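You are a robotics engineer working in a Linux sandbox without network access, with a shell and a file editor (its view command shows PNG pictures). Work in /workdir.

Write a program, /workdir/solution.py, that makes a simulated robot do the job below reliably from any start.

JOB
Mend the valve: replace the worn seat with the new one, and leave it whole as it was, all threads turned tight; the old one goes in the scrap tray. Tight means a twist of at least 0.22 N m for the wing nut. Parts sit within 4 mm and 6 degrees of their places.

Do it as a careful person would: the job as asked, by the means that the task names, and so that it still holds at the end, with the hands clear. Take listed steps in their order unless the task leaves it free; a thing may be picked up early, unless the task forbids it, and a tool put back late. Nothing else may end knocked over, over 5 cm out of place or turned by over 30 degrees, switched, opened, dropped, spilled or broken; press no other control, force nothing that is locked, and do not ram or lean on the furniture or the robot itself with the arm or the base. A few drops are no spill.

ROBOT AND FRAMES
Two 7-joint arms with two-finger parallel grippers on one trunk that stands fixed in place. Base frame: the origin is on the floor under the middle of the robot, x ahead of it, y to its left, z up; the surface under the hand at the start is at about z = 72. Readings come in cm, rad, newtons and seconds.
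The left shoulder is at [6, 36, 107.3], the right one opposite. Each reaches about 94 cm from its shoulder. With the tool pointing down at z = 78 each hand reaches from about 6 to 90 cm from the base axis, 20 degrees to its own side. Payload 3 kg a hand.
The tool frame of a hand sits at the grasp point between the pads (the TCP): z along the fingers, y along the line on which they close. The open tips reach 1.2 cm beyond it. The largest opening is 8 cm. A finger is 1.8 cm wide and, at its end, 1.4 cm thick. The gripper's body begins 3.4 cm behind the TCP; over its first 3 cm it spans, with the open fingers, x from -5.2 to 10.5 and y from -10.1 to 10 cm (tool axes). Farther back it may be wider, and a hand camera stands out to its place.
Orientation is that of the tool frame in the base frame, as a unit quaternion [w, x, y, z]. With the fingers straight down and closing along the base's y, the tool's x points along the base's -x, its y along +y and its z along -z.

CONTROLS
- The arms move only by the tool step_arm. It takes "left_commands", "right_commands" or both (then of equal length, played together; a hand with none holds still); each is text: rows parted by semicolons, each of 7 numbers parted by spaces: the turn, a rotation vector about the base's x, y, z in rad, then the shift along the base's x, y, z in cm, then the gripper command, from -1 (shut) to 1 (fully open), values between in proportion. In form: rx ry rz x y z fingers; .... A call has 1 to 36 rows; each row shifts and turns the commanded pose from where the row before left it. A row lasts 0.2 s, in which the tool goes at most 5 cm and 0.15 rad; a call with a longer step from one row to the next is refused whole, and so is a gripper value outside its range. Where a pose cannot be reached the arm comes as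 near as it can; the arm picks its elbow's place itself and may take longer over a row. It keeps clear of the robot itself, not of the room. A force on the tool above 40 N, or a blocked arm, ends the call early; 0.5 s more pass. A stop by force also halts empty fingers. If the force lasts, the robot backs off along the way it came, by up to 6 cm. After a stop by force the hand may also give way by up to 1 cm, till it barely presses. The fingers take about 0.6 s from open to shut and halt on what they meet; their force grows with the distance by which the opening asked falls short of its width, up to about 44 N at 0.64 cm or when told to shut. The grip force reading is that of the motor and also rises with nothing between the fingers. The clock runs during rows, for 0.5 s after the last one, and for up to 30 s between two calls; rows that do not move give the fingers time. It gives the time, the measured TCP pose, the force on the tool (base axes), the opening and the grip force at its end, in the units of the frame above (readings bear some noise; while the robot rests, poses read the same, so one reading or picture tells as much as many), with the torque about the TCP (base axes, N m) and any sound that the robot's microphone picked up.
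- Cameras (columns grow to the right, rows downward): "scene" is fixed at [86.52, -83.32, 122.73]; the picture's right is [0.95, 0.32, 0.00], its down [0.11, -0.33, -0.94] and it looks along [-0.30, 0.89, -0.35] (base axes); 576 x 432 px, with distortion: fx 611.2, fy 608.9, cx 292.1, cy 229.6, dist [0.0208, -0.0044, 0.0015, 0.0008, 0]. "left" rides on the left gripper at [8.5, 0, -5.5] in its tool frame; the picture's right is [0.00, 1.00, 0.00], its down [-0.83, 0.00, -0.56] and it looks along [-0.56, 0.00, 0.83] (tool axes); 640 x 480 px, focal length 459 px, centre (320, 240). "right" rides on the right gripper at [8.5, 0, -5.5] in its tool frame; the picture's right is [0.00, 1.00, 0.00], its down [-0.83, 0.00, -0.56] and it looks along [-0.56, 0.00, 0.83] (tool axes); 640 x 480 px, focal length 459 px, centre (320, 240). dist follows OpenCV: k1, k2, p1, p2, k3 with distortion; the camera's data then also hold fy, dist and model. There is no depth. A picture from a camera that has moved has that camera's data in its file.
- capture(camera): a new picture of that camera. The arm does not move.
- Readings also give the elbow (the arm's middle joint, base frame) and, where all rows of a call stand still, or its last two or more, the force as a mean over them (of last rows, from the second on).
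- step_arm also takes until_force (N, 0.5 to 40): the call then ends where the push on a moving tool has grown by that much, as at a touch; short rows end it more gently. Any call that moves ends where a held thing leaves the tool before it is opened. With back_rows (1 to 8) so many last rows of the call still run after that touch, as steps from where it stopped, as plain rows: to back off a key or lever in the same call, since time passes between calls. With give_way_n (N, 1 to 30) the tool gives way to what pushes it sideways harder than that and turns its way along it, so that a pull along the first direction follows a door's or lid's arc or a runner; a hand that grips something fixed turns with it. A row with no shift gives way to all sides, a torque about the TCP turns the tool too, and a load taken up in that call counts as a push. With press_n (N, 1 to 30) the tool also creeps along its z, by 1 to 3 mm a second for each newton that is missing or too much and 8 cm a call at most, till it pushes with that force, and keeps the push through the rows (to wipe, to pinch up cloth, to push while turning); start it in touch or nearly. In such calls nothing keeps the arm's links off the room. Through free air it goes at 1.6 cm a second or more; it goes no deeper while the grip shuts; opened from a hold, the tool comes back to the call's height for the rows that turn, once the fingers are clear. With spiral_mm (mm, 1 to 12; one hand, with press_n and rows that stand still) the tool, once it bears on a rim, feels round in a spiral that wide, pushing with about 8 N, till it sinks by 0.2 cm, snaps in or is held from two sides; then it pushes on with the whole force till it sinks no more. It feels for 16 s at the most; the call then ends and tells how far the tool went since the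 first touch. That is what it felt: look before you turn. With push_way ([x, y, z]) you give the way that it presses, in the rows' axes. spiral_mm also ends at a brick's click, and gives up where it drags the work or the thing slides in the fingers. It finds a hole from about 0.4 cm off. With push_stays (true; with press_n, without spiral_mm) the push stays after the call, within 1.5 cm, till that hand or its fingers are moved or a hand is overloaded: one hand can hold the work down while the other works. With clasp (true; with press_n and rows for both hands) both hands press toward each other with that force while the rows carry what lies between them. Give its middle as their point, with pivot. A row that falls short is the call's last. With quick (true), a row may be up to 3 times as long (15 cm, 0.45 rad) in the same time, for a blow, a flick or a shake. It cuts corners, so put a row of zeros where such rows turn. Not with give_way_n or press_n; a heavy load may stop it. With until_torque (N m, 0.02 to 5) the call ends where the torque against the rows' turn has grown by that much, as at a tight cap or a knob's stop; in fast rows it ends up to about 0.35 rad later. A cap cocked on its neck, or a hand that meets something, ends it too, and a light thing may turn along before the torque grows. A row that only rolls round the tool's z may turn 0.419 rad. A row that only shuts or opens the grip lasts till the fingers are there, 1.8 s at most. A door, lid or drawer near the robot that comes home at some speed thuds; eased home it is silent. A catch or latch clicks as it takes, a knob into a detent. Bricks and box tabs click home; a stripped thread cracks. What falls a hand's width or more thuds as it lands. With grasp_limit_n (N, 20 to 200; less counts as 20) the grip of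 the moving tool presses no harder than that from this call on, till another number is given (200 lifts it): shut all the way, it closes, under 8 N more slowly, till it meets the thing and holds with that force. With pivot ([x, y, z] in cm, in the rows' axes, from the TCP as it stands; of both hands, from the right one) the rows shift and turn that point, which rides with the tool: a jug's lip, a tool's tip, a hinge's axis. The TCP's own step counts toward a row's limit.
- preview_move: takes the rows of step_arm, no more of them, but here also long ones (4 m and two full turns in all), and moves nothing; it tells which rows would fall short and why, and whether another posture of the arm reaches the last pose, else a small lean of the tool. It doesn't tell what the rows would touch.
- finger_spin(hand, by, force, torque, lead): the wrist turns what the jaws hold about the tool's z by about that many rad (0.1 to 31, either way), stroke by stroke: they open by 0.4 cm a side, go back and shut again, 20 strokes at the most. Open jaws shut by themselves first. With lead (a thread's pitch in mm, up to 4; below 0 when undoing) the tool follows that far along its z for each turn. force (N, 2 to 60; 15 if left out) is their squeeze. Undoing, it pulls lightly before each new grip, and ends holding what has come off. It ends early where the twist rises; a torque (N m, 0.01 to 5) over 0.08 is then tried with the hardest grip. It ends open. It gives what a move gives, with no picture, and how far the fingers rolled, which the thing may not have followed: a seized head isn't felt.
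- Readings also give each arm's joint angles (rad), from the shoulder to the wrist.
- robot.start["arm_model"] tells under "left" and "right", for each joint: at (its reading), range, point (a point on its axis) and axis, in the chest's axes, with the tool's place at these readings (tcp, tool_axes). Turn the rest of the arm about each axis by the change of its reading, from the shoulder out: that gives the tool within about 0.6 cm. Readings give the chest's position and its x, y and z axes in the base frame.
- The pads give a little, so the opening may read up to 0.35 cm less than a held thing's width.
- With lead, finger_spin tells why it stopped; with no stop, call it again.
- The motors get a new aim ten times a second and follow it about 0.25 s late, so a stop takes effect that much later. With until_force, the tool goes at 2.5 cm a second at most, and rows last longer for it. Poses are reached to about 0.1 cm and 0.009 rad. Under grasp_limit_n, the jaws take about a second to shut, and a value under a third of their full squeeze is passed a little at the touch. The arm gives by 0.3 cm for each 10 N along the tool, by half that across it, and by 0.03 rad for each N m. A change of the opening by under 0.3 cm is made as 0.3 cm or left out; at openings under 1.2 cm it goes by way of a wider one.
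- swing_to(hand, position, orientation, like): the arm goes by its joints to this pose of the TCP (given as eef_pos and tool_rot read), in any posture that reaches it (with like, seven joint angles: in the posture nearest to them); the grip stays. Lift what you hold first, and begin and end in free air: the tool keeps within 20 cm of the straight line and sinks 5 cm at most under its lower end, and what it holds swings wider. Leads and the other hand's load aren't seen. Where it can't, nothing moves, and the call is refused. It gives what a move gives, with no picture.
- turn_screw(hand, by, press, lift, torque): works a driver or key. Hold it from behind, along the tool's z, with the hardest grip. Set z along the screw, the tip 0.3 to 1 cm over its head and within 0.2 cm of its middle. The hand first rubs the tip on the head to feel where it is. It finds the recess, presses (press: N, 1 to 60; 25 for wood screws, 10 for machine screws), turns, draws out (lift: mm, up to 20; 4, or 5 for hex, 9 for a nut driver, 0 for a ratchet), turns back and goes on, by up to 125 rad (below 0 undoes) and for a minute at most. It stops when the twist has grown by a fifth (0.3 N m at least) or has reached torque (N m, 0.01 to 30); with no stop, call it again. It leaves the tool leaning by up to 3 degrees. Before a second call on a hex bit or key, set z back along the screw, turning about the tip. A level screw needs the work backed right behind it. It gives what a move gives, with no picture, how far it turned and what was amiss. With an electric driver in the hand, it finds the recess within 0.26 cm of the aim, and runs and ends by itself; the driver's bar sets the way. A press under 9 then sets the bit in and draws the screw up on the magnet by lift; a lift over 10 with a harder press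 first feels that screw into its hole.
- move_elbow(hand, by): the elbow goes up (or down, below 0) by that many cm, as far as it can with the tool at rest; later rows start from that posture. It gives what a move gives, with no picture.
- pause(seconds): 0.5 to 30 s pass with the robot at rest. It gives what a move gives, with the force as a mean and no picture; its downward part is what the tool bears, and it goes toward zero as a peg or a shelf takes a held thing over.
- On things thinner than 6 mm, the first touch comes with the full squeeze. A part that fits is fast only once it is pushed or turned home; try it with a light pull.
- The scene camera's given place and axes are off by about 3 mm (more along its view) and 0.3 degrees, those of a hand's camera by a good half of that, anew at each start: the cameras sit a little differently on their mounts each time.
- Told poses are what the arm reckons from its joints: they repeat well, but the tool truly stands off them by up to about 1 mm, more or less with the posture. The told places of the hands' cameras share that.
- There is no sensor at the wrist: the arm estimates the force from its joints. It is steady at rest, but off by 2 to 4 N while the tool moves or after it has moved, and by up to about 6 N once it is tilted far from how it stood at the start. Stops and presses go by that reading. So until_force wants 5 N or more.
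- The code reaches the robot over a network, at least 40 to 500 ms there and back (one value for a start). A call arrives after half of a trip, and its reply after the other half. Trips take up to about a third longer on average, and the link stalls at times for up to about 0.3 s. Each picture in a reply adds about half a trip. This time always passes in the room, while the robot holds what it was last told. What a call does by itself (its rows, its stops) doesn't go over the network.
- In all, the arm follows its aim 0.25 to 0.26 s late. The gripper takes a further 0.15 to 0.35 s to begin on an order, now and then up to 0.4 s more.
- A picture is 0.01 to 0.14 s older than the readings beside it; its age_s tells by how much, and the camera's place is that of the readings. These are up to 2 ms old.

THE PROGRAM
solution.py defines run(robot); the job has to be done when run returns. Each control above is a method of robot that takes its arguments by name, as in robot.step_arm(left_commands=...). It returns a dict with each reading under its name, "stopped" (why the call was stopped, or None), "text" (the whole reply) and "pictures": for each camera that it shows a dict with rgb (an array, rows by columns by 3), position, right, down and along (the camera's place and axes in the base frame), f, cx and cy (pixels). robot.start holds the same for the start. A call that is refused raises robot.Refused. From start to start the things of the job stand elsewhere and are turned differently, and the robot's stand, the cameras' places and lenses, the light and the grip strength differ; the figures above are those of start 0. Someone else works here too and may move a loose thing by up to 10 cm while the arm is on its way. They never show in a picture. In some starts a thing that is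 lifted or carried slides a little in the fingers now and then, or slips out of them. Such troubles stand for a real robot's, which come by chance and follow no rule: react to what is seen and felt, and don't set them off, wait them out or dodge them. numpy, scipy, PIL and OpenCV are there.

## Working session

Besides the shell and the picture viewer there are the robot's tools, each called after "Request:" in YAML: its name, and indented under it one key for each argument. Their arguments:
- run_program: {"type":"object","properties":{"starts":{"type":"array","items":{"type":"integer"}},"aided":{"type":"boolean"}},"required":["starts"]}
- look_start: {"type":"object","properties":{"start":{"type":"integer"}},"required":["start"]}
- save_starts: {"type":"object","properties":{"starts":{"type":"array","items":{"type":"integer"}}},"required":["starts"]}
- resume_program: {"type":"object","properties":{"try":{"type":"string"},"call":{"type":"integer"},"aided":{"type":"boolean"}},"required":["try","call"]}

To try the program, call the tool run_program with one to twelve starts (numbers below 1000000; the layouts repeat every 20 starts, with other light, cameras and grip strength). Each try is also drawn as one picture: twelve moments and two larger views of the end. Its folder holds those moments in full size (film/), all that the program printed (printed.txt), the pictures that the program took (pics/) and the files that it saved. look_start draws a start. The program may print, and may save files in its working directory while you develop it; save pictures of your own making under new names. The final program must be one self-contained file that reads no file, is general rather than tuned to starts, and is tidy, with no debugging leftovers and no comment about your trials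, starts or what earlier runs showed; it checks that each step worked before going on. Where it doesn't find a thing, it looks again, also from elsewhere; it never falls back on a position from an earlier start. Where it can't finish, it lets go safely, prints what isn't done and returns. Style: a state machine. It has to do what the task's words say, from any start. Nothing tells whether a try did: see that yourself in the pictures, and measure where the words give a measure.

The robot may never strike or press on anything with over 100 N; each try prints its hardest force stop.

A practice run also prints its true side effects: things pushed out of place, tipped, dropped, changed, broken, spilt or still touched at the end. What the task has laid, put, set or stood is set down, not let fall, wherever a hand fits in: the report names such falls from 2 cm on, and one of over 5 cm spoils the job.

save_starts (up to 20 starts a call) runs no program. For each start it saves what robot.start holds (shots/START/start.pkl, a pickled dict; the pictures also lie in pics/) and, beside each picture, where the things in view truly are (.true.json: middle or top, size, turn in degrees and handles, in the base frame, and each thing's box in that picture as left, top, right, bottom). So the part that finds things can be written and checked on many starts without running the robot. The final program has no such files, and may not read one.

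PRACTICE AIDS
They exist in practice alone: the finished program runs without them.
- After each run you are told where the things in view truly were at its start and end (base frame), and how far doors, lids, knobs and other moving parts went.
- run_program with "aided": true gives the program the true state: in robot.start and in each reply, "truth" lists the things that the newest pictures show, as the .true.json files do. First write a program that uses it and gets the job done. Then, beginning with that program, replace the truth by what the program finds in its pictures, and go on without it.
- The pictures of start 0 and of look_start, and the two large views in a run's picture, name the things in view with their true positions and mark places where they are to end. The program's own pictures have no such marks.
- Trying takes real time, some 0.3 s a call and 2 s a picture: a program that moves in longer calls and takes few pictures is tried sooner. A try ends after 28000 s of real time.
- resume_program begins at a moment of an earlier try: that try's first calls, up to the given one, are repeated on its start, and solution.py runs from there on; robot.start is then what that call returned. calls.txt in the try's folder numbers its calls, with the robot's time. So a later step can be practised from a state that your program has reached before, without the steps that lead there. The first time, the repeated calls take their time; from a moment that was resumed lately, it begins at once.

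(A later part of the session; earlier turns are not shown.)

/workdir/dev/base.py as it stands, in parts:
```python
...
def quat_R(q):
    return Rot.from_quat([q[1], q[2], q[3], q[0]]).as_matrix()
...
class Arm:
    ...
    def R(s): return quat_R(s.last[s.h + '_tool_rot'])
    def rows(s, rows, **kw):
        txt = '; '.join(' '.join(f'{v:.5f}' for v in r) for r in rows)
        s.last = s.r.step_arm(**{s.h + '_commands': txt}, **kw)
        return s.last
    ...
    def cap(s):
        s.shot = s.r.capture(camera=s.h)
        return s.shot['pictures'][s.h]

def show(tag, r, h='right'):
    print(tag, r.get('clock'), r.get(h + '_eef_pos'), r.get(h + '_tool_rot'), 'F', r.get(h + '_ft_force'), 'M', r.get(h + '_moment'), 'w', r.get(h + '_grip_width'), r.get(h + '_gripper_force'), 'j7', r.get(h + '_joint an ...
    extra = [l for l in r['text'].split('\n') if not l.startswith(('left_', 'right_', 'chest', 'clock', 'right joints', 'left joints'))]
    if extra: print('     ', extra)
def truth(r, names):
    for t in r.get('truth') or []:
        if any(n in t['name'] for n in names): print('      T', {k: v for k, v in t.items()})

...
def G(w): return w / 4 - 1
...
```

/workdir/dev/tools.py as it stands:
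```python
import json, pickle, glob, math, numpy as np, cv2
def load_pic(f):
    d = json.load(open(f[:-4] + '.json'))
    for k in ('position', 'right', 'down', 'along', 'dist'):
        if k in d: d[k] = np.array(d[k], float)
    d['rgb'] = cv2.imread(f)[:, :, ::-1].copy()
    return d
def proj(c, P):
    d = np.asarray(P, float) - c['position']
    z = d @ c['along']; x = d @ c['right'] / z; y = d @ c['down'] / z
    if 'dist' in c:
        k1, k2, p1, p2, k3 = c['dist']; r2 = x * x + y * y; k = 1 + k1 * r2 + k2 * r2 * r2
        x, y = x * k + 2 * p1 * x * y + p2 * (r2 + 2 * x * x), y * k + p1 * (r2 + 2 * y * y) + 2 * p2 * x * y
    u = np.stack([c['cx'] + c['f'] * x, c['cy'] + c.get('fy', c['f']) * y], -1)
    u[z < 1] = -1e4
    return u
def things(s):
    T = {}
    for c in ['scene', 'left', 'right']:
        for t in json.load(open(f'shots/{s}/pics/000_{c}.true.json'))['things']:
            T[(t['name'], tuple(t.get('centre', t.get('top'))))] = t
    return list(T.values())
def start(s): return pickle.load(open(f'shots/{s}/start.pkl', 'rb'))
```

```bash
cd /workdir; R=$(ls -d runs/* | tail -1); echo $R; grep -v '^      \["stopped' $R/printed.txt | cut -c1-170 | grep -v '^lift\|^pre' ; ls $R/pics/*.png | xargs -n1 basename | tr '\n' ' '; tail -1 $R/calls.txt
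```

```text
runs/008_start0
shut 483.2 [56.38, -5.49, 73.35] [-0.001, 0.383, 0.924, 0.0] F [0.9, -0.1, 1.2] M [-0.05, 0.13, 0.0] w 0.0 33.7 j7 0.96 STOP None
carry 487.9 [67.15, -14.82, 92.99] [0.0, 0.085, 0.996, 0.001] F [-1.0, 0.1, -0.8] M [0.03, -0.01, -0.03] w 0.0 33.6 j7 0.312 STOP None
hover 490.3 [67.1, -14.73, 79.18] [0.001, 0.087, 0.996, 0.001] F [0.0, 0.5, 1.2] M [-0.08, -0.03, 0.03] w 0.0 33.6 j7 0.237 STOP None
      T {'name': 'new seat', 'centre': [50.4, -6.6, 72.8], 'size': [4.2, 4.2, 1.6], 'yaw': -73.0, 'tilt': 0, 'foot_top_z': [72.0, 73.6]}
ins 492.5 [67.1, -14.65, 78.11] [0.001, 0.087, 0.996, 0.001] F [0.6, -1.8, 0.4] M [0.12, 0.07, 0.2] w 0.0 33.8 j7 0.236 STOP stopped in row 6 (right hand): the force on t
   want 77.9
      T {'name': 'new seat', 'centre': [50.4, -6.6, 72.8], 'size': [4.2, 4.2, 1.6], 'yaw': -73.0, 'tilt': 0, 'foot_top_z': [72.0, 73.6]}
shut 506.6 [55.78, -34.73, 76.6] [0.002, -0.383, 0.924, -0.001] F [-0.9, -1.1, -0.5] M [0.1, 0.04, 0.0] w 1.12 43.8 j7 -1.093 STOP None
carry 511.6 [67.18, -14.75, 92.96] [0.0, 0.087, 0.996, 0.0] F [-0.9, -1.8, -0.4] M [0.11, -0.13, 0.12] w 1.12 44.4 j7 0.323 STOP None
hover 513.6 [67.12, -14.83, 83.31] [-0.001, 0.09, 0.996, 0.0] F [-0.6, -1.7, 0.4] M [0.11, -0.03, 0.09] w 1.12 43.8 j7 0.264 STOP None
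      T {'name': 'valve poppet', 'centre': [67.2, -14.8, 81.9], 'size': [3.4, 3.4, 6.4], 'yaw': -46.0, 'tilt': 0, 'foot_top_z': [78.7, 85.2]}
ins 516.0 [67.11, -14.77, 81.48] [-0.001, 0.09, 0.996, 0.001] F [-1.4, -0.4, 4.3] M [0.07, 0.03, 0.04] w 1.12 44.1 j7 0.253 STOP None
   want 81.9
      T {'name': 'valve poppet', 'centre': [67.3, -14.7, 80.1], 'size': [3.4, 3.4, 6.4], 'yaw': -46.0, 'tilt': 0, 'foot_top_z': [76.9, 83.3]}
shut 530.3 [75.55, -30.36, 75.78] [-0.002, -0.384, 0.923, -0.001] F [1.7, -0.1, 0.5] M [0.05, 0.02, 0.08] w 5.49 44.4 j7 -0.887 STOP None
carry 535.2 [67.12, -14.81, 92.97] [0.001, 0.084, 0.996, -0.002] F [0.4, -0.4, -0.8] M [0.01, 0.1, 0.09] w 5.49 43.5 j7 0.312 STOP None
hover 536.8 [67.14, -14.83, 88.2] [0.0, 0.09, 0.996, 0.002] F [0.8, -0.9, -0.8] M [0.08, 0.05, 0.06] w 5.49 44.4 j7 0.293 STOP None
      T {'name': 'valve barrel', 'centre': [67.1, -14.8, 86.9], 'size': [5.6, 5.6, 5.0], 'yaw': -45.0, 'tilt': 0, 'foot_top_z': [84.4, 89.4]}
ins 543.5 [67.12, -14.74, 80.26] [0.0, 0.09, 0.996, 0.001] F [0.5, -1.4, 0.5] M [-0.05, -0.02, 0.04] w 5.49 43.8 j7 0.257 STOP stopped in row 28 (right hand): the force o
   want 80.3
      T {'name': 'valve barrel', 'centre': [67.1, -14.7, 79.0], 'size': [5.6, 5.6, 5.0], 'yaw': -45.0, 'tilt': 0, 'foot_top_z': [76.5, 81.5]}
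shut 557.4 [60.18, -26.09, 73.78] [0.001, -0.38, 0.925, 0.002] F [1.2, 0.0, -0.3] M [-0.08, 0.08, 0.15] w 5.52 44.2 j7 -0.876 STOP None
carry 562.5 [67.07, -14.81, 92.96] [-0.001, 0.084, 0.996, 0.0] F [-0.6, -1.6, -1.0] M [0.13, 0.02, 0.01] w 5.49 42.9 j7 0.319 STOP None
hover 564.4 [67.11, -14.75, 86.14] [0.0, 0.087, 0.996, 0.0] F [0.0, -0.5, -0.8] M [0.04, -0.04, 0.05] w 5.49 42.4 j7 0.29 STOP None
      T {'name': 'stem guide', 'centre': [67.1, -14.7, 85.4], 'size': [5.6, 5.6, 2.1], 'yaw': -48.0, 'tilt': 0, 'foot_top_z': [84.4, 86.5]}
ins 568.2 [67.17, -14.77, 82.78] [0.001, 0.087, 0.996, 0.001] F [-0.5, -1.5, 0.5] M [0.07, -0.15, 0.07] w 5.49 42.8 j7 0.274 STOP stopped in row 13 (right hand): the forc
   want 82.85
      T {'name': 'stem guide', 'centre': [67.1, -14.7, 82.0], 'size': [5.6, 5.6, 2.1], 'yaw': -48.0, 'tilt': 0, 'foot_top_z': [81.0, 83.1]}
shut 582.0 [68.37, -41.65, 75.43] [0.002, -0.382, 0.924, -0.001] F [-1.3, -0.2, 6.6] M [0.47, 0.34, 0.25] w 3.47 44.1 j7 -1.112 STOP None
carry 586.9 [67.13, -14.91, 92.93] [0.001, -0.381, 0.925, -0.002] F [-0.9, -1.6, -3.0] M [0.12, 0.01, -0.02] w 3.47 44.3 j7 -0.559 STOP None
hover 588.5 [67.12, -14.72, 88.41] [0.001, -0.383, 0.924, 0.003] F [1.1, 0.0, -1.4] M [-0.06, 0.07, 0.05] w 3.47 44.0 j7 -0.579 STOP None
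      T {'name': 'outlet cover', 'centre': [67.1, -14.7, 87.6], 'size': [16.0, 5.6, 5.2], 'yaw': -45.0, 'tilt': 0, 'foot_top_z': [84.9, 90.2]}
ins 591.6 [67.14, -14.67, 85.75] [0.0, -0.383, 0.924, 0.003] F [1.5, -0.9, -1.7] M [0.09, 0.26, 0.2] w 3.47 43.2 j7 -0.586 STOP stopped in row 10 (right hand): the force 
   want 85.8
      T {'name': 'outlet cover', 'centre': [67.1, -14.7, 84.9], 'size': [16.0, 5.6, 5.2], 'yaw': -45.0, 'tilt': 0, 'foot_top_z': [82.3, 87.5]}
shut 604.3 [49.02, -25.88, 73.35] [0.0, -0.383, 0.924, -0.001] F [-0.6, -1.2, 0.7] M [0.16, -0.06, 0.23] w 1.71 44.0 j7 -0.833 STOP None
carry 610.4 [71.81, -19.42, 93.05] [0.001, 0.924, -0.383, 0.001] F [-0.5, -0.8, -0.4] M [-0.09, -0.14, 0.08] w 1.71 44.2 j7 -2.182 STOP None
hover 612.2 [71.83, -19.46, 86.06] [-0.001, 0.925, -0.38, -0.003] F [0.8, -0.5, 0.1] M [0.07, 0.02, 0.21] w 1.71 44.2 j7 -2.22 STOP None
      T {'name': 'wing nut', 'centre': [43.8, -21.1, 73.2], 'size': [4.2, 1.8, 2.5], 'yaw': 22.0, 'tilt': 0, 'foot_top_z': [72.0, 74.5]}
      T {'name': 'wing nut', 'centre': [71.9, -19.5, 86.0], 'size': [4.2, 1.8, 2.5], 'yaw': 135.0, 'tilt': 0, 'foot_top_z': [84.7, 87.3]}
327_right.png 330_right.png 333_right.png 335_right.png 337_right.png 341_right.png 345_right.png 348_right.png 351_right.png 353_right.png 355_right.png 358_right.png 363_right.png 366_right.png 369_right.png 371_right.png 373_right.png 376_right.png 381_right.png 384_right.png 387_right.png 389_right.png 391_right.png 394_right.png 398_right.png 402_right.png 405_right.png 407_right.png 409_right.png 412_right.png 416_right.png 419_right.png 422_right.png 425_right.png 372 612.4 s capture
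```

```bash
cd /workdir; cat > dev/e7.py <<'EOF'
def run(robot):
    a = Arm(robot, 'right'); a.last = robot.step_arm(right_commands='0 0 0 0 0 0 -1'); a.g = -1
    Z = [0, 0, 0, 0, 0, 0, -1]
    show('down', a.rows([[0, 0, 0, 0, 0, -0.1, -1]] * 20, until_force=5)); a.cap(); truth(a.shot, ['nut'])
    show('press', a.rows([[0, 0, 0, 0, 0, -0.1, -1]] + [Z] * 2))
    pitch = 0.125; o = G(3.4)
    for k in range(20):
        if k < 10: r = a.rows([[0, 0, -math.pi / 8, 0, 0, -pitch / 16, -1]] * 8 + [Z] * 2); show('turn%d' % k, r)
        else:
            for j in range(16):
                r = a.rows([[0, 0, -math.pi / 16, 0, 0, -pitch / 32, -1]] + [Z] * 2); show('  t%d.%d' % (k, j), r)
                if r['stopped'] or 'crack' in r['text']: break
            if r['stopped'] or 'crack' in r['text'] or r['right_moment'][2] > 0.6: break
        if k < 2:
            show('pull', a.rows([[0, 0, 0, 0, 0, 0.35, -1]] + [Z] * 2)); a.cap(); truth(a.shot, ['nut'])
            show('back', a.rows([[0, 0, 0, 0, 0, -0.35 + (0.1 if k == 1 else 0), -1]] + [Z] * 2))
        a.rows([[0, 0, 0, 0, 0, 0, o]] + [[0, 0, 0, 0, 0, 1.4, o]] + [[0, 0, math.pi / 8, 0, 0, 1.4, o]] + [[0, 0, math.pi / 8, 0, 0, 0, o]] * 6 + [[0, 0, math.pi / 8, 0, 0, -1.4, o]] + [[0, 0, 0, 0, 0, -1.4, o], [0, 0, 0, 0, 0, 0, o], Z])
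        show('regrip', a.last)
    a.cap(); truth(a.shot, ['nut'])
EOF
cat dev/base.py dev/e7.py > solution.py
```

```text
(no output)
```

Request:
resume_program:
  try: "008_start0"
  call: 372
  aided: true

```text
start 0: the program crashed; ended at 625 s after 9 calls; force stops 0; side effects: cv nut1 is still touched; picture: runs/009_start0/film.png
truly, at the start (base frame, cm): new seat middle [56.4, -5.6, 72.8], turned -79.0 degrees; valve barrel middle [67.1, -14.8, 79.0], turned -45.0 degrees; stem guide middle [67.1, -14.8, 82.0], turned -45.0 degrees; outlet cover middle [67.1, -14.8, 84.9], turned -45.0 degrees; wing nut middle [62.4, -10.1, 84.3], turned -45.0 degrees; wing nut middle [71.8, -19.4, 84.3], turned -45.0 degrees; scrap top [51.5, 7.0, 72.4], turned -64.0 degrees; scrap tray middle [51.5, 7.0, 73.2], turned -64.0 degrees
truly, at the end (base frame, cm): new seat middle [50.4, -6.6, 72.8], turned -73.0 degrees; valve poppet middle [67.3, -14.7, 80.1], turned -46.0 degrees; valve barrel middle [67.0, -14.7, 79.0], turned -44.0 degrees; stem guide middle [67.1, -14.7, 82.0], turned -45.0 degrees; outlet cover middle [67.1, -14.6, 84.9], turned -45.0 degrees; wing nut middle [43.8, -21.1, 73.2], turned 22.0 degrees; wing nut middle [71.8, -19.4, 85.0], turned -42.0 degrees; worn seat middle [51.4, 7.2, 73.2], turned -11.0 degrees; leaflet middle [86.6, 2.4, 85.3], turned -47.0 degrees; scrap tray middle [51.5, 7.0, 73.2], turned -64.0 degrees
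ow lies on the row's line, as far along as the tool got
      ["stopped in row 10 (right hand): the force on the tool changed by as much as was asked; the commanded pose now lies on the row's line, as far along as the tool got"]
      T {'name': 'wing nut', 'centre': [43.8, -21.1, 73.2], 'size': [4.2, 1.8, 2.5], 'yaw': 22.0, 'tilt': 0, 'foot_top_z': [72.0, 74.5]}
      T {'name': 'wing nut', 'centre': [71.8, -19.4, 85.1], 'size': [4.2, 1.8, 2.5], 'yaw': 139.0, 'tilt': 0, 'foot_top_z': [83.8, 86.3]}
press 618.7 [71.72, -19.46, 85.03] [-0.001, 0.925, -0.381, -0.001] F [-4.5, -1.5, 4.9] M [-0.04, 0.05, 0.16] w 1.71 44.1 j7 -2.229 STOP None
turn0 621.4 [71.79, -19.53, 85.01] [0.003, 0.384, 0.924, -0.003] F [0.4, -2.6, 5.5] M [0.05, 0.07, 0.26] w 1.71 43.9 j7 0.644 STOP None
pull 622.7 [71.79, -19.53, 85.02] [0.003, 0.384, 0.924, -0.003] F [2.9, -2.0, -0.4] M [0.08, 0.02, 0.27] w 1.71 43.6 j7 0.644 STOP None
      T {'name': 'wing nut', 'centre': [43.8, -21.1, 73.2], 'size': [4.2, 1.8, 2.5], 'yaw': 22.0, 'tilt': 0, 'foot_top_z': [72.0, 74.5]}
      T {'name': 'wing nut', 'centre': [71.8, -19.4, 85.0], 'size': [4.2, 1.8, 2.5], 'yaw': -42.0, 'tilt': 0, 'foot_top_z': [83.8, 86.3]}
back 624.3 [71.79, -19.53, 85.01] [0.004, 0.384, 0.924, -0.003] F [0.5, -2.4, 5.4] M [0.06, 0.05, 0.26] w 1.71 43.2 j7 0.644 STOP None
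Traceback (most recent call last):
  File "solution.py", line 79, in run
    a.rows([[0, 0, 0, 0, 0, 0, o]] + [[0, 0, 0, 0, 0, 1.4, o]] + [[0, 0, math.pi / 8, 0, 0, 1.4, o]] + [[0, 0, math.pi / 8, 0, 0, 0, o]] * 6 + [[0, 0, math.pi / 8, 0, 0, -1.4, o]] + [[0, 0, 0, 0, 0, -1.4, o], [0, 0, 0, 0, 0, 0, o], Z])
    ~~~~~~^^^^^^^^^^^^^^^^^^^^^^^^^^^^^^^^^^^^^^^^^^^^^^^^^^^^^^^^^^^^^^^^^^^^^^^^^^^^^^^^^^^^^^^^^^^^^^^^^^^^^^^^^^^^^^^^^^^^^^^^^^^^^^^^^^^^^^^^^^^^^^^^^^^^^^^^^^^^^^^^^^^^^^^^^^^^^^^^^^^^^^^^^^^^^^^^^^^^^^^^^^^^^^^^^^^^^^^^^^^^^^^^^
  File "solution.py", line 27, in rows
    s.last = s.r.step_arm(**{s.h + '_commands': txt}, **kw)
             ~~~~~~~~~~~~^^^^^^^^^^^^^^^^^^^^^^^^^^^^^^^^^^
Refused: row 3 steps farther than a row can; nothing moved
```

```bash
cd /workdir; R=$(ls -d runs/* | tail -1); echo $R; grep -v '^      \["stopped' $R/printed.txt | grep -v '43.8, -21.1' | cut -c1-150 | sed 's/STOP None//' | head -120 ; tail -1 $R/calls.txt
```

```text
runs/009_start0
down 617.1 [71.71, -19.46, 85.03] [-0.001, 0.925, -0.381, -0.001] F [-0.5, -0.3, 2.1] M [-0.05, 0.04, 0.16] w 1.71 43.9 j7 -2.229 STOP stopped in row 
      T {'name': 'wing nut', 'centre': [71.8, -19.4, 85.1], 'size': [4.2, 1.8, 2.5], 'yaw': 139.0, 'tilt': 0, 'foot_top_z': [83.8, 86.3]}
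press 618.7 [71.72, -19.46, 85.03] [-0.001, 0.925, -0.381, -0.001] F [-4.5, -1.5, 4.9] M [-0.04, 0.05, 0.16] w 1.71 44.1 j7 -2.229 
turn0 621.4 [71.79, -19.53, 85.01] [0.003, 0.384, 0.924, -0.003] F [0.4, -2.6, 5.5] M [0.05, 0.07, 0.26] w 1.71 43.9 j7 0.644 
pull 622.7 [71.79, -19.53, 85.02] [0.003, 0.384, 0.924, -0.003] F [2.9, -2.0, -0.4] M [0.08, 0.02, 0.27] w 1.71 43.6 j7 0.644 
      T {'name': 'wing nut', 'centre': [71.8, -19.4, 85.0], 'size': [4.2, 1.8, 2.5], 'yaw': -42.0, 'tilt': 0, 'foot_top_z': [83.8, 86.3]}
back 624.3 [71.79, -19.53, 85.01] [0.004, 0.384, 0.924, -0.003] F [0.5, -2.4, 5.4] M [0.06, 0.05, 0.26] w 1.71 43.2 j7 0.644 
Traceback (most recent call last):
  File "solution.py", line 79, in run
    a.rows([[0, 0, 0, 0, 0, 0, o]] + [[0, 0, 0, 0, 0, 1.4, o]] + [[0, 0, math.pi / 8, 0, 0, 1.4, o]] + [[0, 0, math.pi / 8, 0, 0, 0, o]] * 6 + [[0, 0,
    ~~~~~~^^^^^^^^^^^^^^^^^^^^^^^^^^^^^^^^^^^^^^^^^^^^^^^^^^^^^^^^^^^^^^^^^^^^^^^^^^^^^^^^^^^^^^^^^^^^^^^^^^^^^^^^^^^^^^^^^^^^^^^^^^^^^^^^^^^^^^^^^^^^
  File "solution.py", line 27, in rows
    s.last = s.r.step_arm(**{s.h + '_commands': txt}, **kw)
             ~~~~~~~~~~~~^^^^^^^^^^^^^^^^^^^^^^^^^^^^^^^^^^
Refused: row 3 steps farther than a row can; nothing moved
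380 624.3 s step_arm
```

```bash
cd /workdir; python3 - <<'EOF'
s=open('dev/e7.py').read()
i=s.index("        a.rows([[0, 0, 0, 0, 0, 0, o]]"); j=s.index("\n",i)
s=s[:i]+"        a.rows([[0, 0, 0, 0, 0, 0, o]] + [[0, 0, 0, 0, 0, 2.8, o]] + [[0, 0, math.pi / 8, 0, 0, 0, o]] * 8 + [[0, 0, 0, 0, 0, -1.4, o]] * 2 + [[0, 0, 0, 0, 0, 0, o], Z])"+s[j:]
s=s.replace("0.35","0.45")
open('dev/e7.py','w').write(s)
EOF
cat dev/base.py dev/e7.py > solution.py
```

```text
(no output)
```

Request:
resume_program:
  try: "008_start0"
  call: 372
  aided: true

```text
start 0: the program ran to its end; ended at 821 s after 115 calls; force stops 0; side effects: cv nut1 is still touched; picture: runs/010_start0/film.png
truly, at the start (base frame, cm): new seat middle [56.4, -5.6, 72.8], turned -79.0 degrees; valve barrel middle [67.1, -14.8, 79.0], turned -45.0 degrees; stem guide middle [67.1, -14.8, 82.0], turned -45.0 degrees; outlet cover middle [67.1, -14.8, 84.9], turned -45.0 degrees; wing nut middle [62.4, -10.1, 84.3], turned -45.0 degrees; wing nut middle [71.8, -19.4, 84.3], turned -45.0 degrees; scrap top [51.5, 7.0, 72.4], turned -64.0 degrees; scrap tray middle [51.5, 7.0, 73.2], turned -64.0 degrees
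truly, at the end (base frame, cm): new seat middle [50.4, -6.6, 72.8], turned -73.0 degrees; valve poppet middle [67.3, -14.7, 80.1], turned -46.0 degrees; valve barrel middle [67.0, -14.7, 79.0], turned -45.0 degrees; stem guide middle [67.1, -14.7, 82.1], turned -46.0 degrees; outlet cover middle [67.2, -14.6, 84.9], turned -45.0 degrees; wing nut middle [43.8, -21.1, 73.2], turned 22.0 degrees; wing nut middle [71.8, -19.5, 84.2], turned 0.0 degrees; worn seat middle [51.4, 7.2, 73.2], turned -11.0 degrees; leaflet middle [86.6, 2.4, 85.3], turned -47.0 degrees; scrap tray middle [51.5, 7.0, 73.2], turned -64.0 degrees
335 STOP None
  t14.0 801.1 [71.79, -19.53, 84.3] [-0.002, 0.883, -0.47, -0.003] F [2.4, -3.6, 1.0] M [0.05, -0.14, 0.05] w 1.58 44.1 j7 -2.171 STOP None
  t14.1 802.4 [71.78, -19.53, 84.3] [-0.001, 0.832, -0.555, -0.003] F [1.0, -4.1, 2.0] M [0.15, 0.13, -0.05] w 1.58 44.2 j7 -1.988 STOP None
  t14.2 803.7 [71.77, -19.53, 84.3] [-0.002, 0.775, -0.632, -0.003] F [1.3, -3.6, 2.0] M [0.0, 0.25, 0.17] w 1.58 43.8 j7 -1.808 STOP None
  t14.3 805.0 [71.77, -19.52, 84.3] [-0.002, 0.71, -0.705, -0.003] F [-0.7, -1.0, 1.7] M [-0.23, 0.15, 0.12] w 1.61 43.9 j7 -1.641 STOP None
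  t14.4 806.3 [71.77, -19.51, 84.3] [0.002, -0.637, 0.771, 0.003] F [1.7, -1.4, -0.3] M [0.14, -0.07, 0.27] w 1.61 43.9 j7 -1.459 STOP None
  t14.5 807.6 [71.78, -19.48, 84.3] [0.002, -0.561, 0.828, 0.003] F [2.2, -0.9, -0.9] M [0.14, 0.22, 0.41] w 1.64 43.8 j7 -1.281 STOP None
  t14.6 808.9 [71.78, -19.49, 84.3] [0.001, -0.477, 0.879, 0.0] F [-0.1, -0.3, 1.7] M [0.11, 0.2, 0.43] w 1.67 44.0 j7 -1.107 STOP None
  t14.7 810.2 [71.78, -19.49, 84.3] [0.001, -0.392, 0.92, 0.0] F [3.4, -1.1, 0.1] M [0.12, 0.49, 0.37] w 1.71 44.3 j7 -0.929 STOP None
  t14.8 811.5 [71.77, -19.5, 84.3] [0.002, -0.301, 0.954, 0.0] F [1.3, -1.0, 0.3] M [0.01, 0.22, 0.84] w 1.71 43.8 j7 -0.747 STOP None
  t14.9 812.9 [71.78, -19.5, 84.3] [0.0, -0.209, 0.978, 0.0] F [-1.3, -0.6, 0.4] M [0.02, -0.05, 0.81] w 1.71 44.1 j7 -0.567 STOP None
  t14.10 814.1 [71.78, -19.5, 84.3] [0.0, -0.114, 0.993, 0.001] F [0.1, -1.8, -0.7] M [0.06, 0.24, 1.08] w 1.71 44.2 j7 -0.398 STOP None
  t14.11 815.5 [71.78, -19.5, 84.29] [-0.001, -0.019, 1.0, 0.001] F [-0.7, -2.6, 1.4] M [0.42, -0.17, 1.21] w 1.74 44.2 j7 -0.215 STOP None
  t14.12 816.8 [71.78, -19.5, 84.29] [-0.002, 0.076, 0.997, 0.0] F [0.9, 0.2, 0.0] M [-0.25, 0.27, 1.47] w 1.74 44.2 j7 -0.035 STOP None
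  t14.13 818.1 [71.78, -19.5, 84.29] [-0.001, 0.169, 0.986, -0.002] F [0.1, -1.4, 0.6] M [0.08, 0.17, 1.76] w 1.77 43.9 j7 0.134 STOP None
  t14.14 819.4 [71.78, -19.51, 84.29] [-0.001, 0.264, 0.965, -0.001] F [3.4, -1.7, -0.4] M [0.22, 0.53, 1.9] w 1.8 43.6 j7 0.319 STOP None
  t14.15 820.7 [71.79, -19.51, 84.29] [-0.001, 0.353, 0.935, -0.001] F [0.5, -1.6, 0.1] M [0.14, 0.18, 1.91] w 1.95 43.6 j7 0.501 STOP None
      T {'name': 'wing nut', 'centre': [43.8, -21.1, 73.2], 'size': [4.2, 1.8, 2.5], 'yaw': 22.0, 'tilt': 0, 'foot_top_z': [72.0, 74.5]}
      T {'name': 'wing nut', 'centre': [71.8, -19.5, 84.2], 'size': [4.2, 1.8, 2.5], 'yaw': 0.0, 'tilt': 1, 'foot_top_z': [82.9, 85.5]}
```

```bash
cd /workdir; R=$(ls -d runs/* | tail -1); echo $R; grep -v '^      \["stopped' $R/printed.txt | grep -v '43.8, -21.1' | sed 's/STOP None//; s/\] \[[^]]*\] F/] F/' | cut -c1-150 | head -120 ; tail -1 $R/calls.txt
```

```text
runs/010_start0
down 617.1 [71.73, -19.44, 85.04] F [-0.5, -0.3, 2.1] M [-0.05, 0.04, 0.16] w 1.71 43.9 j7 -2.229 STOP stopped in row 10 (right hand): the force on th
      T {'name': 'wing nut', 'centre': [71.8, -19.4, 85.1], 'size': [4.2, 1.8, 2.5], 'yaw': 139.0, 'tilt': 0, 'foot_top_z': [83.8, 86.3]}
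press 618.7 [71.74, -19.44, 85.04] F [-4.5, -1.5, 4.9] M [-0.04, 0.05, 0.16] w 1.71 44.0 j7 -2.229 
turn0 621.4 [71.78, -19.52, 85.01] F [0.4, -2.6, 5.5] M [0.05, 0.07, 0.26] w 1.71 44.3 j7 0.644 
pull 622.7 [71.78, -19.52, 85.02] F [3.6, -2.0, -2.4] M [0.08, 0.0, 0.27] w 1.71 44.0 j7 0.644 
      T {'name': 'wing nut', 'centre': [71.8, -19.4, 85.0], 'size': [4.2, 1.8, 2.5], 'yaw': -42.0, 'tilt': 0, 'foot_top_z': [83.8, 86.3]}
back 624.3 [71.78, -19.52, 85.01] F [0.4, -2.5, 5.4] M [0.06, 0.05, 0.26] w 1.71 44.0 j7 0.644 
regrip 629.0 [71.77, -19.48, 84.84] F [-1.3, -1.2, 0.0] M [-0.06, 0.0, 0.11] w 1.71 44.1 j7 -2.232 
turn1 631.7 [71.76, -19.47, 84.8] F [0.1, -1.3, -0.9] M [0.16, -0.03, -0.01] w 1.71 44.2 j7 0.625 
pull 633.0 [71.76, -19.47, 84.8] F [3.4, -0.6, -8.9] M [0.17, -0.09, -0.01] w 1.71 44.2 j7 0.625 
      T {'name': 'wing nut', 'centre': [71.8, -19.4, 85.0], 'size': [4.2, 1.8, 2.5], 'yaw': 139.0, 'tilt': 0, 'foot_top_z': [83.7, 86.2]}
back 635.4 [71.76, -19.47, 84.8] F [0.9, -0.8, -3.3] M [0.16, -0.06, 0.0] w 1.71 43.9 j7 0.627 
regrip 640.4 [71.76, -19.47, 84.94] F [0.2, -0.6, 1.0] M [0.01, 0.04, 0.12] w 1.71 43.9 j7 -2.248 
turn2 643.1 [71.78, -19.48, 84.9] F [0.7, 0.5, 2.7] M [-0.06, 0.08, 0.16] w 1.71 44.2 j7 0.623 
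regrip 647.7 [71.76, -19.49, 84.86] F [-0.2, -1.2, 1.6] M [0.08, 0.0, 0.0] w 1.71 44.4 j7 -2.26 
turn3 650.4 [71.74, -19.46, 84.82] F [0.8, -0.8, 2.1] M [0.02, 0.17, 0.19] w 1.71 43.9 j7 0.613 
regrip 654.7 [71.76, -19.46, 84.75] F [-0.8, -2.2, 0.3] M [0.12, 0.0, 0.01] w 1.71 44.4 j7 -2.272 
turn4 657.4 [71.78, -19.49, 84.71] F [-0.7, 0.2, -0.3] M [-0.16, -0.01, 0.05] w 1.71 43.8 j7 0.606 
regrip 661.9 [71.77, -19.49, 84.66] F [-0.8, -1.1, 0.6] M [0.03, -0.11, 0.17] w 1.71 44.2 j7 -2.285 
turn5 664.6 [71.74, -19.46, 84.62] F [0.1, -2.0, 0.2] M [0.35, -0.08, 0.07] w 1.71 44.4 j7 0.597 
regrip 669.1 [71.77, -19.48, 84.6] F [-1.5, -1.9, 0.1] M [0.03, -0.11, 0.12] w 1.71 44.5 j7 -2.292 
turn6 671.8 [71.77, -19.49, 84.56] F [-0.2, -0.6, 1.7] M [0.0, -0.1, 0.19] w 1.71 44.1 j7 0.592 
regrip 676.3 [71.77, -19.46, 84.49] F [-1.4, -3.0, 1.6] M [0.15, 0.08, 0.12] w 1.71 44.3 j7 -2.309 
turn7 679.0 [71.75, -19.45, 84.45] F [0.3, -0.9, 0.3] M [0.1, 0.01, 0.04] w 1.71 44.2 j7 0.579 
regrip 683.5 [71.77, -19.47, 84.44] F [-1.4, -1.5, 0.7] M [0.12, -0.14, 0.18] w 1.71 43.6 j7 -2.313 
turn8 686.2 [71.75, -19.47, 84.4] F [0.4, -0.9, 0.1] M [0.03, 0.15, 0.15] w 1.71 44.4 j7 0.581 
regrip 690.7 [71.77, -19.51, 84.3] F [-1.5, -2.1, 2.2] M [0.14, 0.07, 0.03] w 1.71 44.2 j7 -2.316 
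turn9 693.4 [71.73, -19.47, 84.28] F [-0.2, -1.1, 1.0] M [0.04, 0.17, 0.14] w 1.71 43.6 j7 0.572 
regrip 697.7 [71.76, -19.51, 84.29] F [1.0, -1.7, -0.2] M [0.1, 0.11, 0.08] w 1.71 43.8 j7 -2.328 
  t10.0 699.0 [71.76, -19.51, 84.28] F [0.7, -1.0, 0.6] M [0.12, 0.12, -0.05] w 1.71 43.8 j7 -2.149 
  t10.1 700.3 [71.76, -19.51, 84.28] F [-0.2, -0.6, 1.2] M [-0.02, 0.09, 0.09] w 1.71 44.3 j7 -1.965 
  t10.2 701.6 [71.76, -19.52, 84.28] F [1.2, -0.3, 1.0] M [0.05, -0.04, 0.16] w 1.71 44.3 j7 -1.796 
  t10.3 702.9 [71.76, -19.53, 84.28] F [1.5, -2.6, 1.5] M [0.07, 0.14, 0.12] w 1.71 44.2 j7 -1.609 
  t10.4 704.2 [71.75, -19.53, 84.28] F [-0.3, -2.9, -0.1] M [-0.06, -0.02, 0.12] w 1.71 43.6 j7 -1.426 
  t10.5 705.5 [71.74, -19.54, 84.28] F [-1.4, -5.2, 1.9] M [0.02, 0.1, 0.06] w 1.67 44.0 j7 -1.26 
  t10.6 706.8 [71.79, -19.46, 84.29] F [-1.1, -1.1, 1.5] M [0.08, 0.11, 0.2] w 1.61 44.4 j7 -1.075 
  t10.7 708.1 [71.79, -19.47, 84.29] F [1.8, -2.3, -0.1] M [0.24, -0.17, 0.07] w 1.61 44.2 j7 -0.888 
  t10.8 709.4 [71.8, -19.48, 84.29] F [-2.0, -0.9, 0.2] M [0.1, -0.17, 0.15] w 1.61 44.4 j7 -0.717 
  t10.9 710.7 [71.8, -19.49, 84.29] F [-0.1, -1.7, -0.6] M [0.11, 0.26, -0.02] w 1.61 44.2 j7 -0.532 
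  t10.10 712.0 [71.8, -19.5, 84.29] F [2.3, -0.6, -0.1] M [0.01, 0.05, -0.01] w 1.61 44.2 j7 -0.349 
  t10.11 713.3 [71.8, -19.5, 84.29] F [-0.2, -0.1, 1.0] M [-0.09, 0.02, 0.16] w 1.61 44.0 j7 -0.175 
  t10.12 714.6 [71.8, -19.51, 84.28] F [-1.3, -0.7, -0.1] M [-0.16, -0.27, -0.04] w 1.61 44.0 j7 0.014 
  t10.13 715.9 [71.8, -19.52, 84.28] F [0.7, -3.0, -0.1] M [0.03, 0.08, 0.19] w 1.61 44.7 j7 0.199 
  t10.14 717.2 [71.8, -19.53, 84.28] F [1.3, -5.2, 1.1] M [0.17, 0.07, -0.03] w 1.61 43.7 j7 0.384 
  t10.15 718.5 [71.79, -19.53, 84.28] F [1.7, -3.6, 0.4] M [0.03, 0.01, 0.3] w 1.61 43.7 j7 0.565 
regrip 723.1 [71.8, -19.55, 84.29] F [-1.4, -1.4, 0.2] M [0.02, 0.0, 0.13] w 1.61 44.3 j7 -2.328 
  t11.0 724.4 [71.79, -19.56, 84.29] F [1.1, -4.4, -0.1] M [0.15, -0.08, 0.11] w 1.61 44.1 j7 -2.149 
  t11.1 725.7 [71.78, -19.56, 84.29] F [1.9, -3.6, 1.3] M [0.01, -0.05, 0.17] w 1.61 43.7 j7 -1.977 
  t11.2 727.0 [71.75, -19.56, 84.3] F [1.9, -3.9, 0.1] M [0.12, 0.17, 0.02] w 1.61 43.8 j7 -1.799 
  t11.3 728.3 [71.74, -19.56, 84.3] F [-4.0, -5.9, -0.4] M [0.23, -0.11, 0.11] w 1.61 43.9 j7 -1.616 
  t11.4 729.6 [71.73, -19.56, 84.3] F [-3.1, -4.8, 0.6] M [0.01, 0.04, 0.22] w 1.61 44.3 j7 -1.449 
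  t11.5 730.9 [71.71, -19.55, 84.3] F [-3.0, -4.2, 2.0] M [0.1, 0.15, 0.13] w 1.61 44.0 j7 -1.264 
  t11.6 732.2 [71.7, -19.55, 84.3] F [-2.7, -5.3, 2.0] M [0.18, 0.09, 0.08] w 1.61 44.5 j7 -1.079 
  t11.7 733.5 [71.71, -19.54, 84.31] F [-0.7, -5.3, 0.4] M [0.27, 0.13, 0.18] w 1.61 43.7 j7 -0.901 
  t11.8 734.8 [71.7, -19.54, 84.32] F [-0.3, -4.4, 0.3] M [0.09, -0.06, 0.2] w 1.61 44.0 j7 -0.717 
  t11.9 736.1 [71.69, -19.53, 84.32] F [-1.4, -3.3, 0.3] M [0.14, 0.16, 0.19] w 1.61 44.2 j7 -0.534 
  t11.10 737.4 [71.68, -19.51, 84.32] F [-3.9, -2.8, 2.2] M [0.14, 0.02, -0.01] w 1.61 44.4 j7 -0.358 
  t11.11 738.8 [71.68, -19.49, 84.32] F [-4.5, -1.1, 2.4] M [-0.03, 0.23, 0.17] w 1.61 44.2 j7 -0.176 
  t11.12 740.0 [71.68, -19.45, 84.3] F [-4.5, -5.0, 0.5] M [0.23, -0.04, 0.1] w 1.61 44.0 j7 0.016 
  t11.13 741.4 [71.69, -19.43, 84.3] F [-4.5, -3.6, 1.6] M [0.26, 0.11, 0.22] w 1.61 44.0 j7 0.187 
  t11.14 742.7 [71.7, -19.42, 84.3] F [-2.7, -2.8, 0.3] M [0.0, 0.03, 0.17] w 1.61 43.5 j7 0.375 
  t11.15 744.0 [71.71, -19.41, 84.3] F [-3.3, -4.2, 1.0] M [0.34, -0.03, 0.08] w 1.61 44.0 j7 0.562 
regrip 748.9 [71.77, -19.49, 84.31] F [-1.2, -1.0, 1.3] M [-0.11, 0.09, 0.01] w 1.61 44.4 j7 -2.328 
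  t12.0 750.2 [71.77, -19.49, 84.3] F [-0.4, 1.0, 0.8] M [-0.06, 0.22, 0.16] w 1.61 44.1 j7 -2.15 
  t12.1 751.5 [71.77, -19.5, 84.3] F [1.7, -0.3, 0.2] M [0.13, -0.06, 0.02] w 1.61 43.9 j7 -1.963 
  t12.2 752.8 [71.77, -19.5, 84.3] F [-0.1, -0.5, 0.4] M [0.15, -0.1, 0.01] w 1.61 44.5 j7 -1.799 
  t12.3 754.1 [71.77, -19.5, 84.3] F [-1.9, -0.1, 0.4] M [0.07, 0.02, 0.09] w 1.61 44.3 j7 -1.614 
  t12.4 755.5 [71.77, -19.5, 84.3] F [1.1, 0.1, 1.0] M [-0.08, 0.14, 0.01] w 1.61 44.4 j7 -1.431 
  t12.5 756.8 [71.76, -19.5, 84.3] F [-0.1, 0.9, 0.7] M [-0.1, 0.13, -0.05] w 1.61 43.8 j7 -1.265 
  t12.6 758.1 [71.76, -19.5, 84.3] F [2.0, 0.5, 0.2] M [-0.04, 0.09, -0.02] w 1.61 44.0 j7 -1.082 
  t12.7 759.4 [71.76, -19.51, 84.3] F [0.3, 1.1, -0.6] M [-0.01, 0.04, 0.07] w 1.61 44.4 j7 -0.899 
  t12.8 760.7 [71.75, -19.5, 84.3] F [3.0, -0.3, 0.3] M [0.03, 0.21, 0.13] w 1.61 44.0 j7 -0.723 
  t12.9 762.0 [71.75, -19.5, 84.3] F [-3.6, -3.2, 1.1] M [0.21, 0.08, 0.12] w 1.61 43.9 j7 -0.543 
  t12.10 763.3 [71.75, -19.5, 84.3] F [-3.1, -2.4, 0.7] M [0.1, 0.02, -0.02] w 1.61 44.3 j7 -0.353 
  t12.11 764.6 [71.75, -19.49, 84.3] F [-3.3, -2.1, 0.0] M [0.18, -0.04, 0.18] w 1.61 44.0 j7 -0.171 
  t12.12 765.9 [71.75, -19.49, 84.29] F [-2.8, -1.7, -0.2] M [-0.04, 0.07, 0.09] w 1.61 43.8 j7 0.009 
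  t12.13 767.2 [71.76, -19.49, 84.29] F [-0.7, -0.9, 1.0] M [0.17, -0.1, 0.12] w 1.61 44.2 j7 0.195 
  t12.14 768.5 [71.76, -19.49, 84.29] F [0.3, -0.4, 0.1] M [0.07, 0.13, 0.03] w 1.61 44.1 j7 0.379 
  t12.15 769.8 [71.76, -19.48, 84.29] F [-0.1, -0.6, 0.4] M [0.01, -0.11, 0.02] w 1.61 44.2 j7 0.559 
regrip 774.4 [71.76, -19.49, 84.31] F [-2.4, -0.9, 1.2] M [0.04, -0.08, 0.01] w 1.61 43.7 j7 -2.337 
  t13.0 775.7 [71.76, -19.49, 84.31] F [0.5, -0.8, -1.2] M [0.08, -0.13, -0.02] w 1.61 44.8 j7 -2.155 
  t13.1 777.0 [71.76, -19.49, 84.31] F [0.9, 0.1, 1.1] M [0.14, 0.17, -0.11] w 1.61 43.8 j7 -1.974 
  t13.2 778.3 [71.77, -19.49, 84.31] F [-0.7, -0.7, 2.0] M [0.02, 0.1, 0.05] w 1.61 44.1 j7 -1.81 
  t13.3 779.6 [71.77, -19.49, 84.3] F [1.1, 0.4, 1.2] M [0.11, 0.2, 0.02] w 1.61 43.9 j7 -1.628 
  t13.4 780.9 [71.77, -19.49, 84.3] F [1.9, -0.3, 0.3] M [0.04, 0.27, 0.21] w 1.61 44.2 j7 -1.442 
  t13.5 782.2 [71.77, -19.49, 84.3] F [1.0, -1.2, -0.4] M [0.06, 0.02, 0.21] w 1.61 43.6 j7 -1.26 
  t13.6 783.5 [71.77, -19.49, 84.3] F [1.7, -0.9, 0.3] M [0.01, 0.14, 0.03] w 1.61 44.3 j7 -1.093 
  t13.7 784.8 [71.77, -19.49, 84.29] F [0.7, 1.4, 1.3] M [-0.14, 0.26, 0.1] w 1.61 44.2 j7 -0.909 
  t13.8 786.1 [71.77, -19.49, 84.29] F [1.3, -0.7, -0.7] M [0.2, -0.05, -0.02] w 1.61 44.1 j7 -0.723 
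  t13.9 787.4 [71.78, -19.49, 84.29] F [2.4, -1.1, -0.3] M [-0.05, 0.31, 0.1] w 1.61 44.0 j7 -0.552 
  t13.10 788.7 [71.78, -19.49, 84.29] F [1.3, -0.2, 1.1] M [0.09, 0.2, 0.06] w 1.61 43.7 j7 -0.361 
  t13.11 790.0 [71.78, -19.5, 84.28] F [1.4, -0.2, 1.1] M [-0.02, -0.03, 0.18] w 1.61 43.7 j7 -0.178 
  t13.12 791.3 [71.78, -19.5, 84.28] F [3.3, 0.7, 0.3] M [0.08, 0.17, 0.1] w 1.61 43.9 j7 -0.002 
  t13.13 792.6 [71.78, -19.5, 84.28] F [2.5, -0.6, -0.5] M [0.1, 0.12, 0.04] w 1.61 44.1 j7 0.183 
  t13.14 793.9 [71.77, -19.5, 84.28] F [-2.1, 0.0, 0.9] M [-0.02, -0.1, 0.11] w 1.61 43.7 j7 0.375 
  t13.15 795.2 [71.78, -19.5, 84.29] F [-0.8, -1.7, 0.6] M [0.25, 0.03, -0.03] w 1.61 43.9 j7 0.559 
regrip 799.8 [71.79, -19.52, 84.3] F [1.4, -2.6, -1.1] M [-0.09, 0.1, -0.02] w 1.58 44.1 j7 -2.335 
  t14.0 801.1 [71.79, -19.53, 84.3] F [2.4, -3.6, 1.0] M [0.05, -0.14, 0.05] w 1.58 44.1 j7 -2.171 
  t14.1 802.4 [71.78, -19.53, 84.3] F [1.0, -4.1, 2.0] M [0.15, 0.13, -0.05] w 1.58 44.2 j7 -1.988 
  t14.2 803.7 [71.77, -19.53, 84.3] F [1.3, -3.6, 2.0] M [0.0, 0.25, 0.17] w 1.58 43.8 j7 -1.808 
  t14.3 805.0 [71.77, -19.52, 84.3] F [-0.7, -1.0, 1.7] M [-0.23, 0.15, 0.12] w 1.61 43.9 j7 -1.641 
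  t14.4 806.3 [71.77, -19.51, 84.3] F [1.7, -1.4, -0.3] M [0.14, -0.07, 0.27] w 1.61 43.9 j7 -1.459 
  t14.5 807.6 [71.78, -19.48, 84.3] F [2.2, -0.9, -0.9] M [0.14, 0.22, 0.41] w 1.64 43.8 j7 -1.281 
  t14.6 808.9 [71.78, -19.49, 84.3] F [-0.1, -0.3, 1.7] M [0.11, 0.2, 0.43] w 1.67 44.0 j7 -1.107 
  t14.7 810.2 [71.78, -19.49, 84.3] F [3.4, -1.1, 0.1] M [0.12, 0.49, 0.37] w 1.71 44.3 j7 -0.929 
  t14.8 811.5 [71.77, -19.5, 84.3] F [1.3, -1.0, 0.3] M [0.01, 0.22, 0.84] w 1.71 43.8 j7 -0.747 
  t14.9 812.9 [71.78, -19.5, 84.3] F [-1.3, -0.6, 0.4] M [0.02, -0.05, 0.81] w 1.71 44.1 j7 -0.567 
  t14.10 814.1 [71.78, -19.5, 84.3] F [0.1, -1.8, -0.7] M [0.06, 0.24, 1.08] w 1.71 44.2 j7 -0.398 
  t14.11 815.5 [71.78, -19.5, 84.29] F [-0.7, -2.6, 1.4] M [0.42, -0.17, 1.21] w 1.74 44.2 j7 -0.215 
  t14.12 816.8 [71.78, -19.5, 84.29] F [0.9, 0.2, 0.0] M [-0.25, 0.27, 1.47] w 1.74 44.2 j7 -0.035 
  t14.13 818.1 [71.78, -19.5, 84.29] F [0.1, -1.4, 0.6] M [0.08, 0.17, 1.76] w 1.77 43.9 j7 0.134 
  t14.14 819.4 [71.78, -19.51, 84.29] F [3.4, -1.7, -0.4] M [0.22, 0.53, 1.9] w 1.8 43.6 j7 0.319 
  t14.15 820.7 [71.79, -19.51, 84.29] F [0.5, -1.6, 0.1] M [0.14, 0.18, 1.91] w 1.95 43.6 j7 0.501 
      T {'name': 'wing nut', 'centre': [71.8, -19.5, 84.2], 'size': [4.2, 1.8, 2.5], 'yaw': 0.0, 'tilt': 1, 'foot_top_z': [82.9, 85.5]}
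487 820.9 s capture
```

```bash
cd /workdir; python3 - <<'EOF'
import sys; sys.path.insert(0,'dev')
from tools import *
from base import quat_R
for s in range(20):
    d=start(s); o=[]
    for h in ('left','right'):
        c=d['pictures'][h]; R=quat_R(d[h+'_tool_rot'])
        o+= [np.round(R.T@(c['position']-d[h+'_eef_pos']),2), np.round(R.T@c['along'],3), c['f'],c['cx'],c['cy'],'dist' in c,c['rgb'].shape]
    print(s,*o, d['right_tool_rot'],d['left_tool_rot'],d['right_grip_width'])
ims=[]
for s in range(20):
    ims.append(cv2.resize(start(s)['pictures']['right']['rgb'][:,:,::-1],(384,288),interpolation=cv2.INTER_AREA))
cv2.imwrite('tmp/a.png',np.vstack([np.hstack(ims[i:i+5]) for i in range(0,20,5)]))
EOF
```

```text
0 [ 8.52 -0.02 -5.48] [-0.563 -0.001  0.826] 459.1 320.0 240.0 False (480, 640, 3) [ 8.48 -0.04 -5.47] [-0.564 -0.     0.825] 459.1 320.0 240.0 False (480, 640, 3) [-0.001, 0.0, 1.0, 0.0] [0.001, 0.0, 1.0, 0.0] 8.0
1 [ 8.49 -0.06 -5.49] [-0.562  0.001  0.828] 459.1 320.0 240.0 False (480, 640, 3) [ 8.43 -0.05 -5.45] [-0.561  0.001  0.828] 459.1 320.0 240.0 False (480, 640, 3) [0.001, 0.0, 1.0, 0.0] [0.0, 0.0, 1.0, 0.0] 7.99
2 [ 8.49 -0.02 -5.44] [-0.562  0.     0.827] 459.1 320.0 240.0 False (480, 640, 3) [ 8.43  0.05 -5.43] [-0.562  0.     0.827] 459.1 320.0 240.0 False (480, 640, 3) [0.0, 0.0, 1.0, 0.0] [0.0, 0.0, 1.0, 0.0] 8.0
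3 [ 8.51  0.04 -5.5 ] [-0.562  0.001  0.827] 459.1 320.0 240.0 False (480, 640, 3) [ 8.56  0.03 -5.43] [-0.562  0.001  0.827] 459.1 320.0 240.0 False (480, 640, 3) [0.0, 0.0, 1.0, 0.0] [0.0, 0.0, 1.0, 0.0] 8.0
4 [ 8.45 -0.02 -5.48] [-0.564 -0.001  0.826] 459.1 320.0 240.0 False (480, 640, 3) [ 8.45  0.07 -5.42] [-0.564 -0.002  0.826] 459.1 320.0 240.0 False (480, 640, 3) [0.0, -0.001, 1.0, 0.0] [-0.001, -0.002, 1.0, -0.002] 8.0
5 [ 8.49  0.   -5.46] [-0.561 -0.     0.828] 459.1 320.0 240.0 False (480, 640, 3) [ 8.49  0.05 -5.47] [-0.562 -0.001  0.827] 459.1 320.0 240.0 False (480, 640, 3) [-0.002, -0.001, 1.0, 0.001] [0.0, 0.0, 1.0, 0.0] 7.99
6 [ 8.54  0.04 -5.46] [-0.562 -0.002  0.827] 459.1 320.0 240.0 False (480, 640, 3) [ 8.57 -0.04 -5.41] [-0.562 -0.001  0.827] 459.1 320.0 240.0 False (480, 640, 3) [0.0, 0.0, 1.0, 0.0] [0.0, 0.0, 1.0, 0.001] 8.0
7 [ 8.52  0.01 -5.47] [-0.561 -0.002  0.828] 459.1 320.0 240.0 False (480, 640, 3) [ 8.53 -0.03 -5.48] [-0.562 -0.002  0.827] 459.1 320.0 240.0 False (480, 640, 3) [0.0, -0.002, 1.0, -0.001] [0.0, 0.0, 1.0, 0.0] 8.0
8 [ 8.55  0.   -5.47] [-0.562  0.     0.827] 459.1 320.0 240.0 False (480, 640, 3) [ 8.51 -0.08 -5.42] [-0.562  0.     0.827] 459.1 320.0 240.0 False (480, 640, 3) [0.0, 0.0, 1.0, 0.0] [0.0, 0.0, 1.0, 0.0] 7.99
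9 [ 8.47 -0.06 -5.47] [-0.562 -0.     0.828] 459.1 320.0 240.0 False (480, 640, 3) [ 8.41  0.04 -5.41] [-0.562 -0.     0.827] 459.1 320.0 240.0 False (480, 640, 3) [0.0, 0.0, 1.0, 0.0] [0.0, 0.0, 1.0, 0.0] 7.99
10 [ 8.52  0.03 -5.49] [-0.562 -0.002  0.827] 459.1 320.0 240.0 False (480, 640, 3) [ 8.56 -0.01 -5.46] [-0.562 -0.001  0.827] 459.1 320.0 240.0 False (480, 640, 3) [0.0, -0.001, 1.0, 0.0] [0.0, 0.001, 1.0, 0.001] 8.0
11 [ 8.55  0.02 -5.48] [-0.562 -0.001  0.827] 459.1 320.0 240.0 False (480, 640, 3) [ 8.5  -0.04 -5.44] [-0.563 -0.001  0.827] 459.1 320.0 240.0 False (480, 640, 3) [0.0, -0.001, 1.0, 0.0] [0.0, 0.0, 1.0, 0.0] 8.0
12 [ 8.55 -0.06 -5.46] [-0.562  0.     0.827] 459.1 320.0 240.0 False (480, 640, 3) [ 8.45 -0.05 -5.43] [-0.562  0.     0.827] 459.1 320.0 240.0 False (480, 640, 3) [0.0, 0.0, 1.0, 0.0] [0.0, 0.001, 1.0, 0.0] 8.0
13 [ 8.45 -0.03 -5.45] [-0.562 -0.     0.827] 459.1 320.0 240.0 False (480, 640, 3) [ 8.46  0.03 -5.43] [-0.562 -0.     0.827] 459.1 320.0 240.0 False (480, 640, 3) [0.0, 0.0, 1.0, 0.0] [0.0, 0.0, 1.0, 0.0] 7.99
14 [ 8.54  0.01 -5.45] [-0.562 -0.     0.827] 459.1 320.0 240.0 False (480, 640, 3) [ 8.59 -0.04 -5.45] [-0.563 -0.001  0.826] 459.1 320.0 240.0 False (480, 640, 3) [-0.001, -0.001, 1.0, 0.0] [0.0, 0.0, 1.0, 0.0] 8.01
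15 [ 8.54 -0.05 -5.51] [-0.562  0.002  0.827] 459.1 320.0 240.0 False (480, 640, 3) [ 8.48 -0.06 -5.44] [-0.563  0.002  0.827] 459.1 320.0 240.0 False (480, 640, 3) [0.0, 0.0, 1.0, 0.0] [0.0, 0.0, 1.0, 0.0] 8.01
16 [ 8.56  0.05 -5.46] [-0.563 -0.     0.826] 459.1 320.0 240.0 False (480, 640, 3) [ 8.57 -0.03 -5.44] [-0.563 -0.001  0.826] 459.1 320.0 240.0 False (480, 640, 3) [0.0, 0.0, 1.0, 0.0] [0.0, 0.0, 1.0, 0.0] 8.01
17 [ 8.44  0.   -5.48] [-0.563  0.     0.827] 459.1 320.0 240.0 False (480, 640, 3) [ 8.51  0.08 -5.43] [-0.563 -0.     0.826] 459.1 320.0 240.0 False (480, 640, 3) [0.0, -0.001, 1.0, 0.0] [0.0, 0.0, 1.0, 0.0] 8.0
18 [ 8.51  0.03 -5.46] [-0.562  0.001  0.827] 459.1 320.0 240.0 False (480, 640, 3) [ 8.56  0.05 -5.45] [-0.562  0.002  0.827] 459.1 320.0 240.0 False (480, 640, 3) [0.0, 0.001, 1.0, 0.0] [0.001, 0.0, 1.0, 0.0] 8.0
19 [ 8.47 -0.03 -5.47] [-0.564  0.     0.826] 459.1 320.0 240.0 False (480, 640, 3) [ 8.42  0.04 -5.41] [-0.563 -0.001  0.826] 459.1 320.0 240.0 False (480, 640, 3) [0.0, -0.001, 1.0, 0.0] [0.0, 0.0, 1.0, 0.0] 8.0
```

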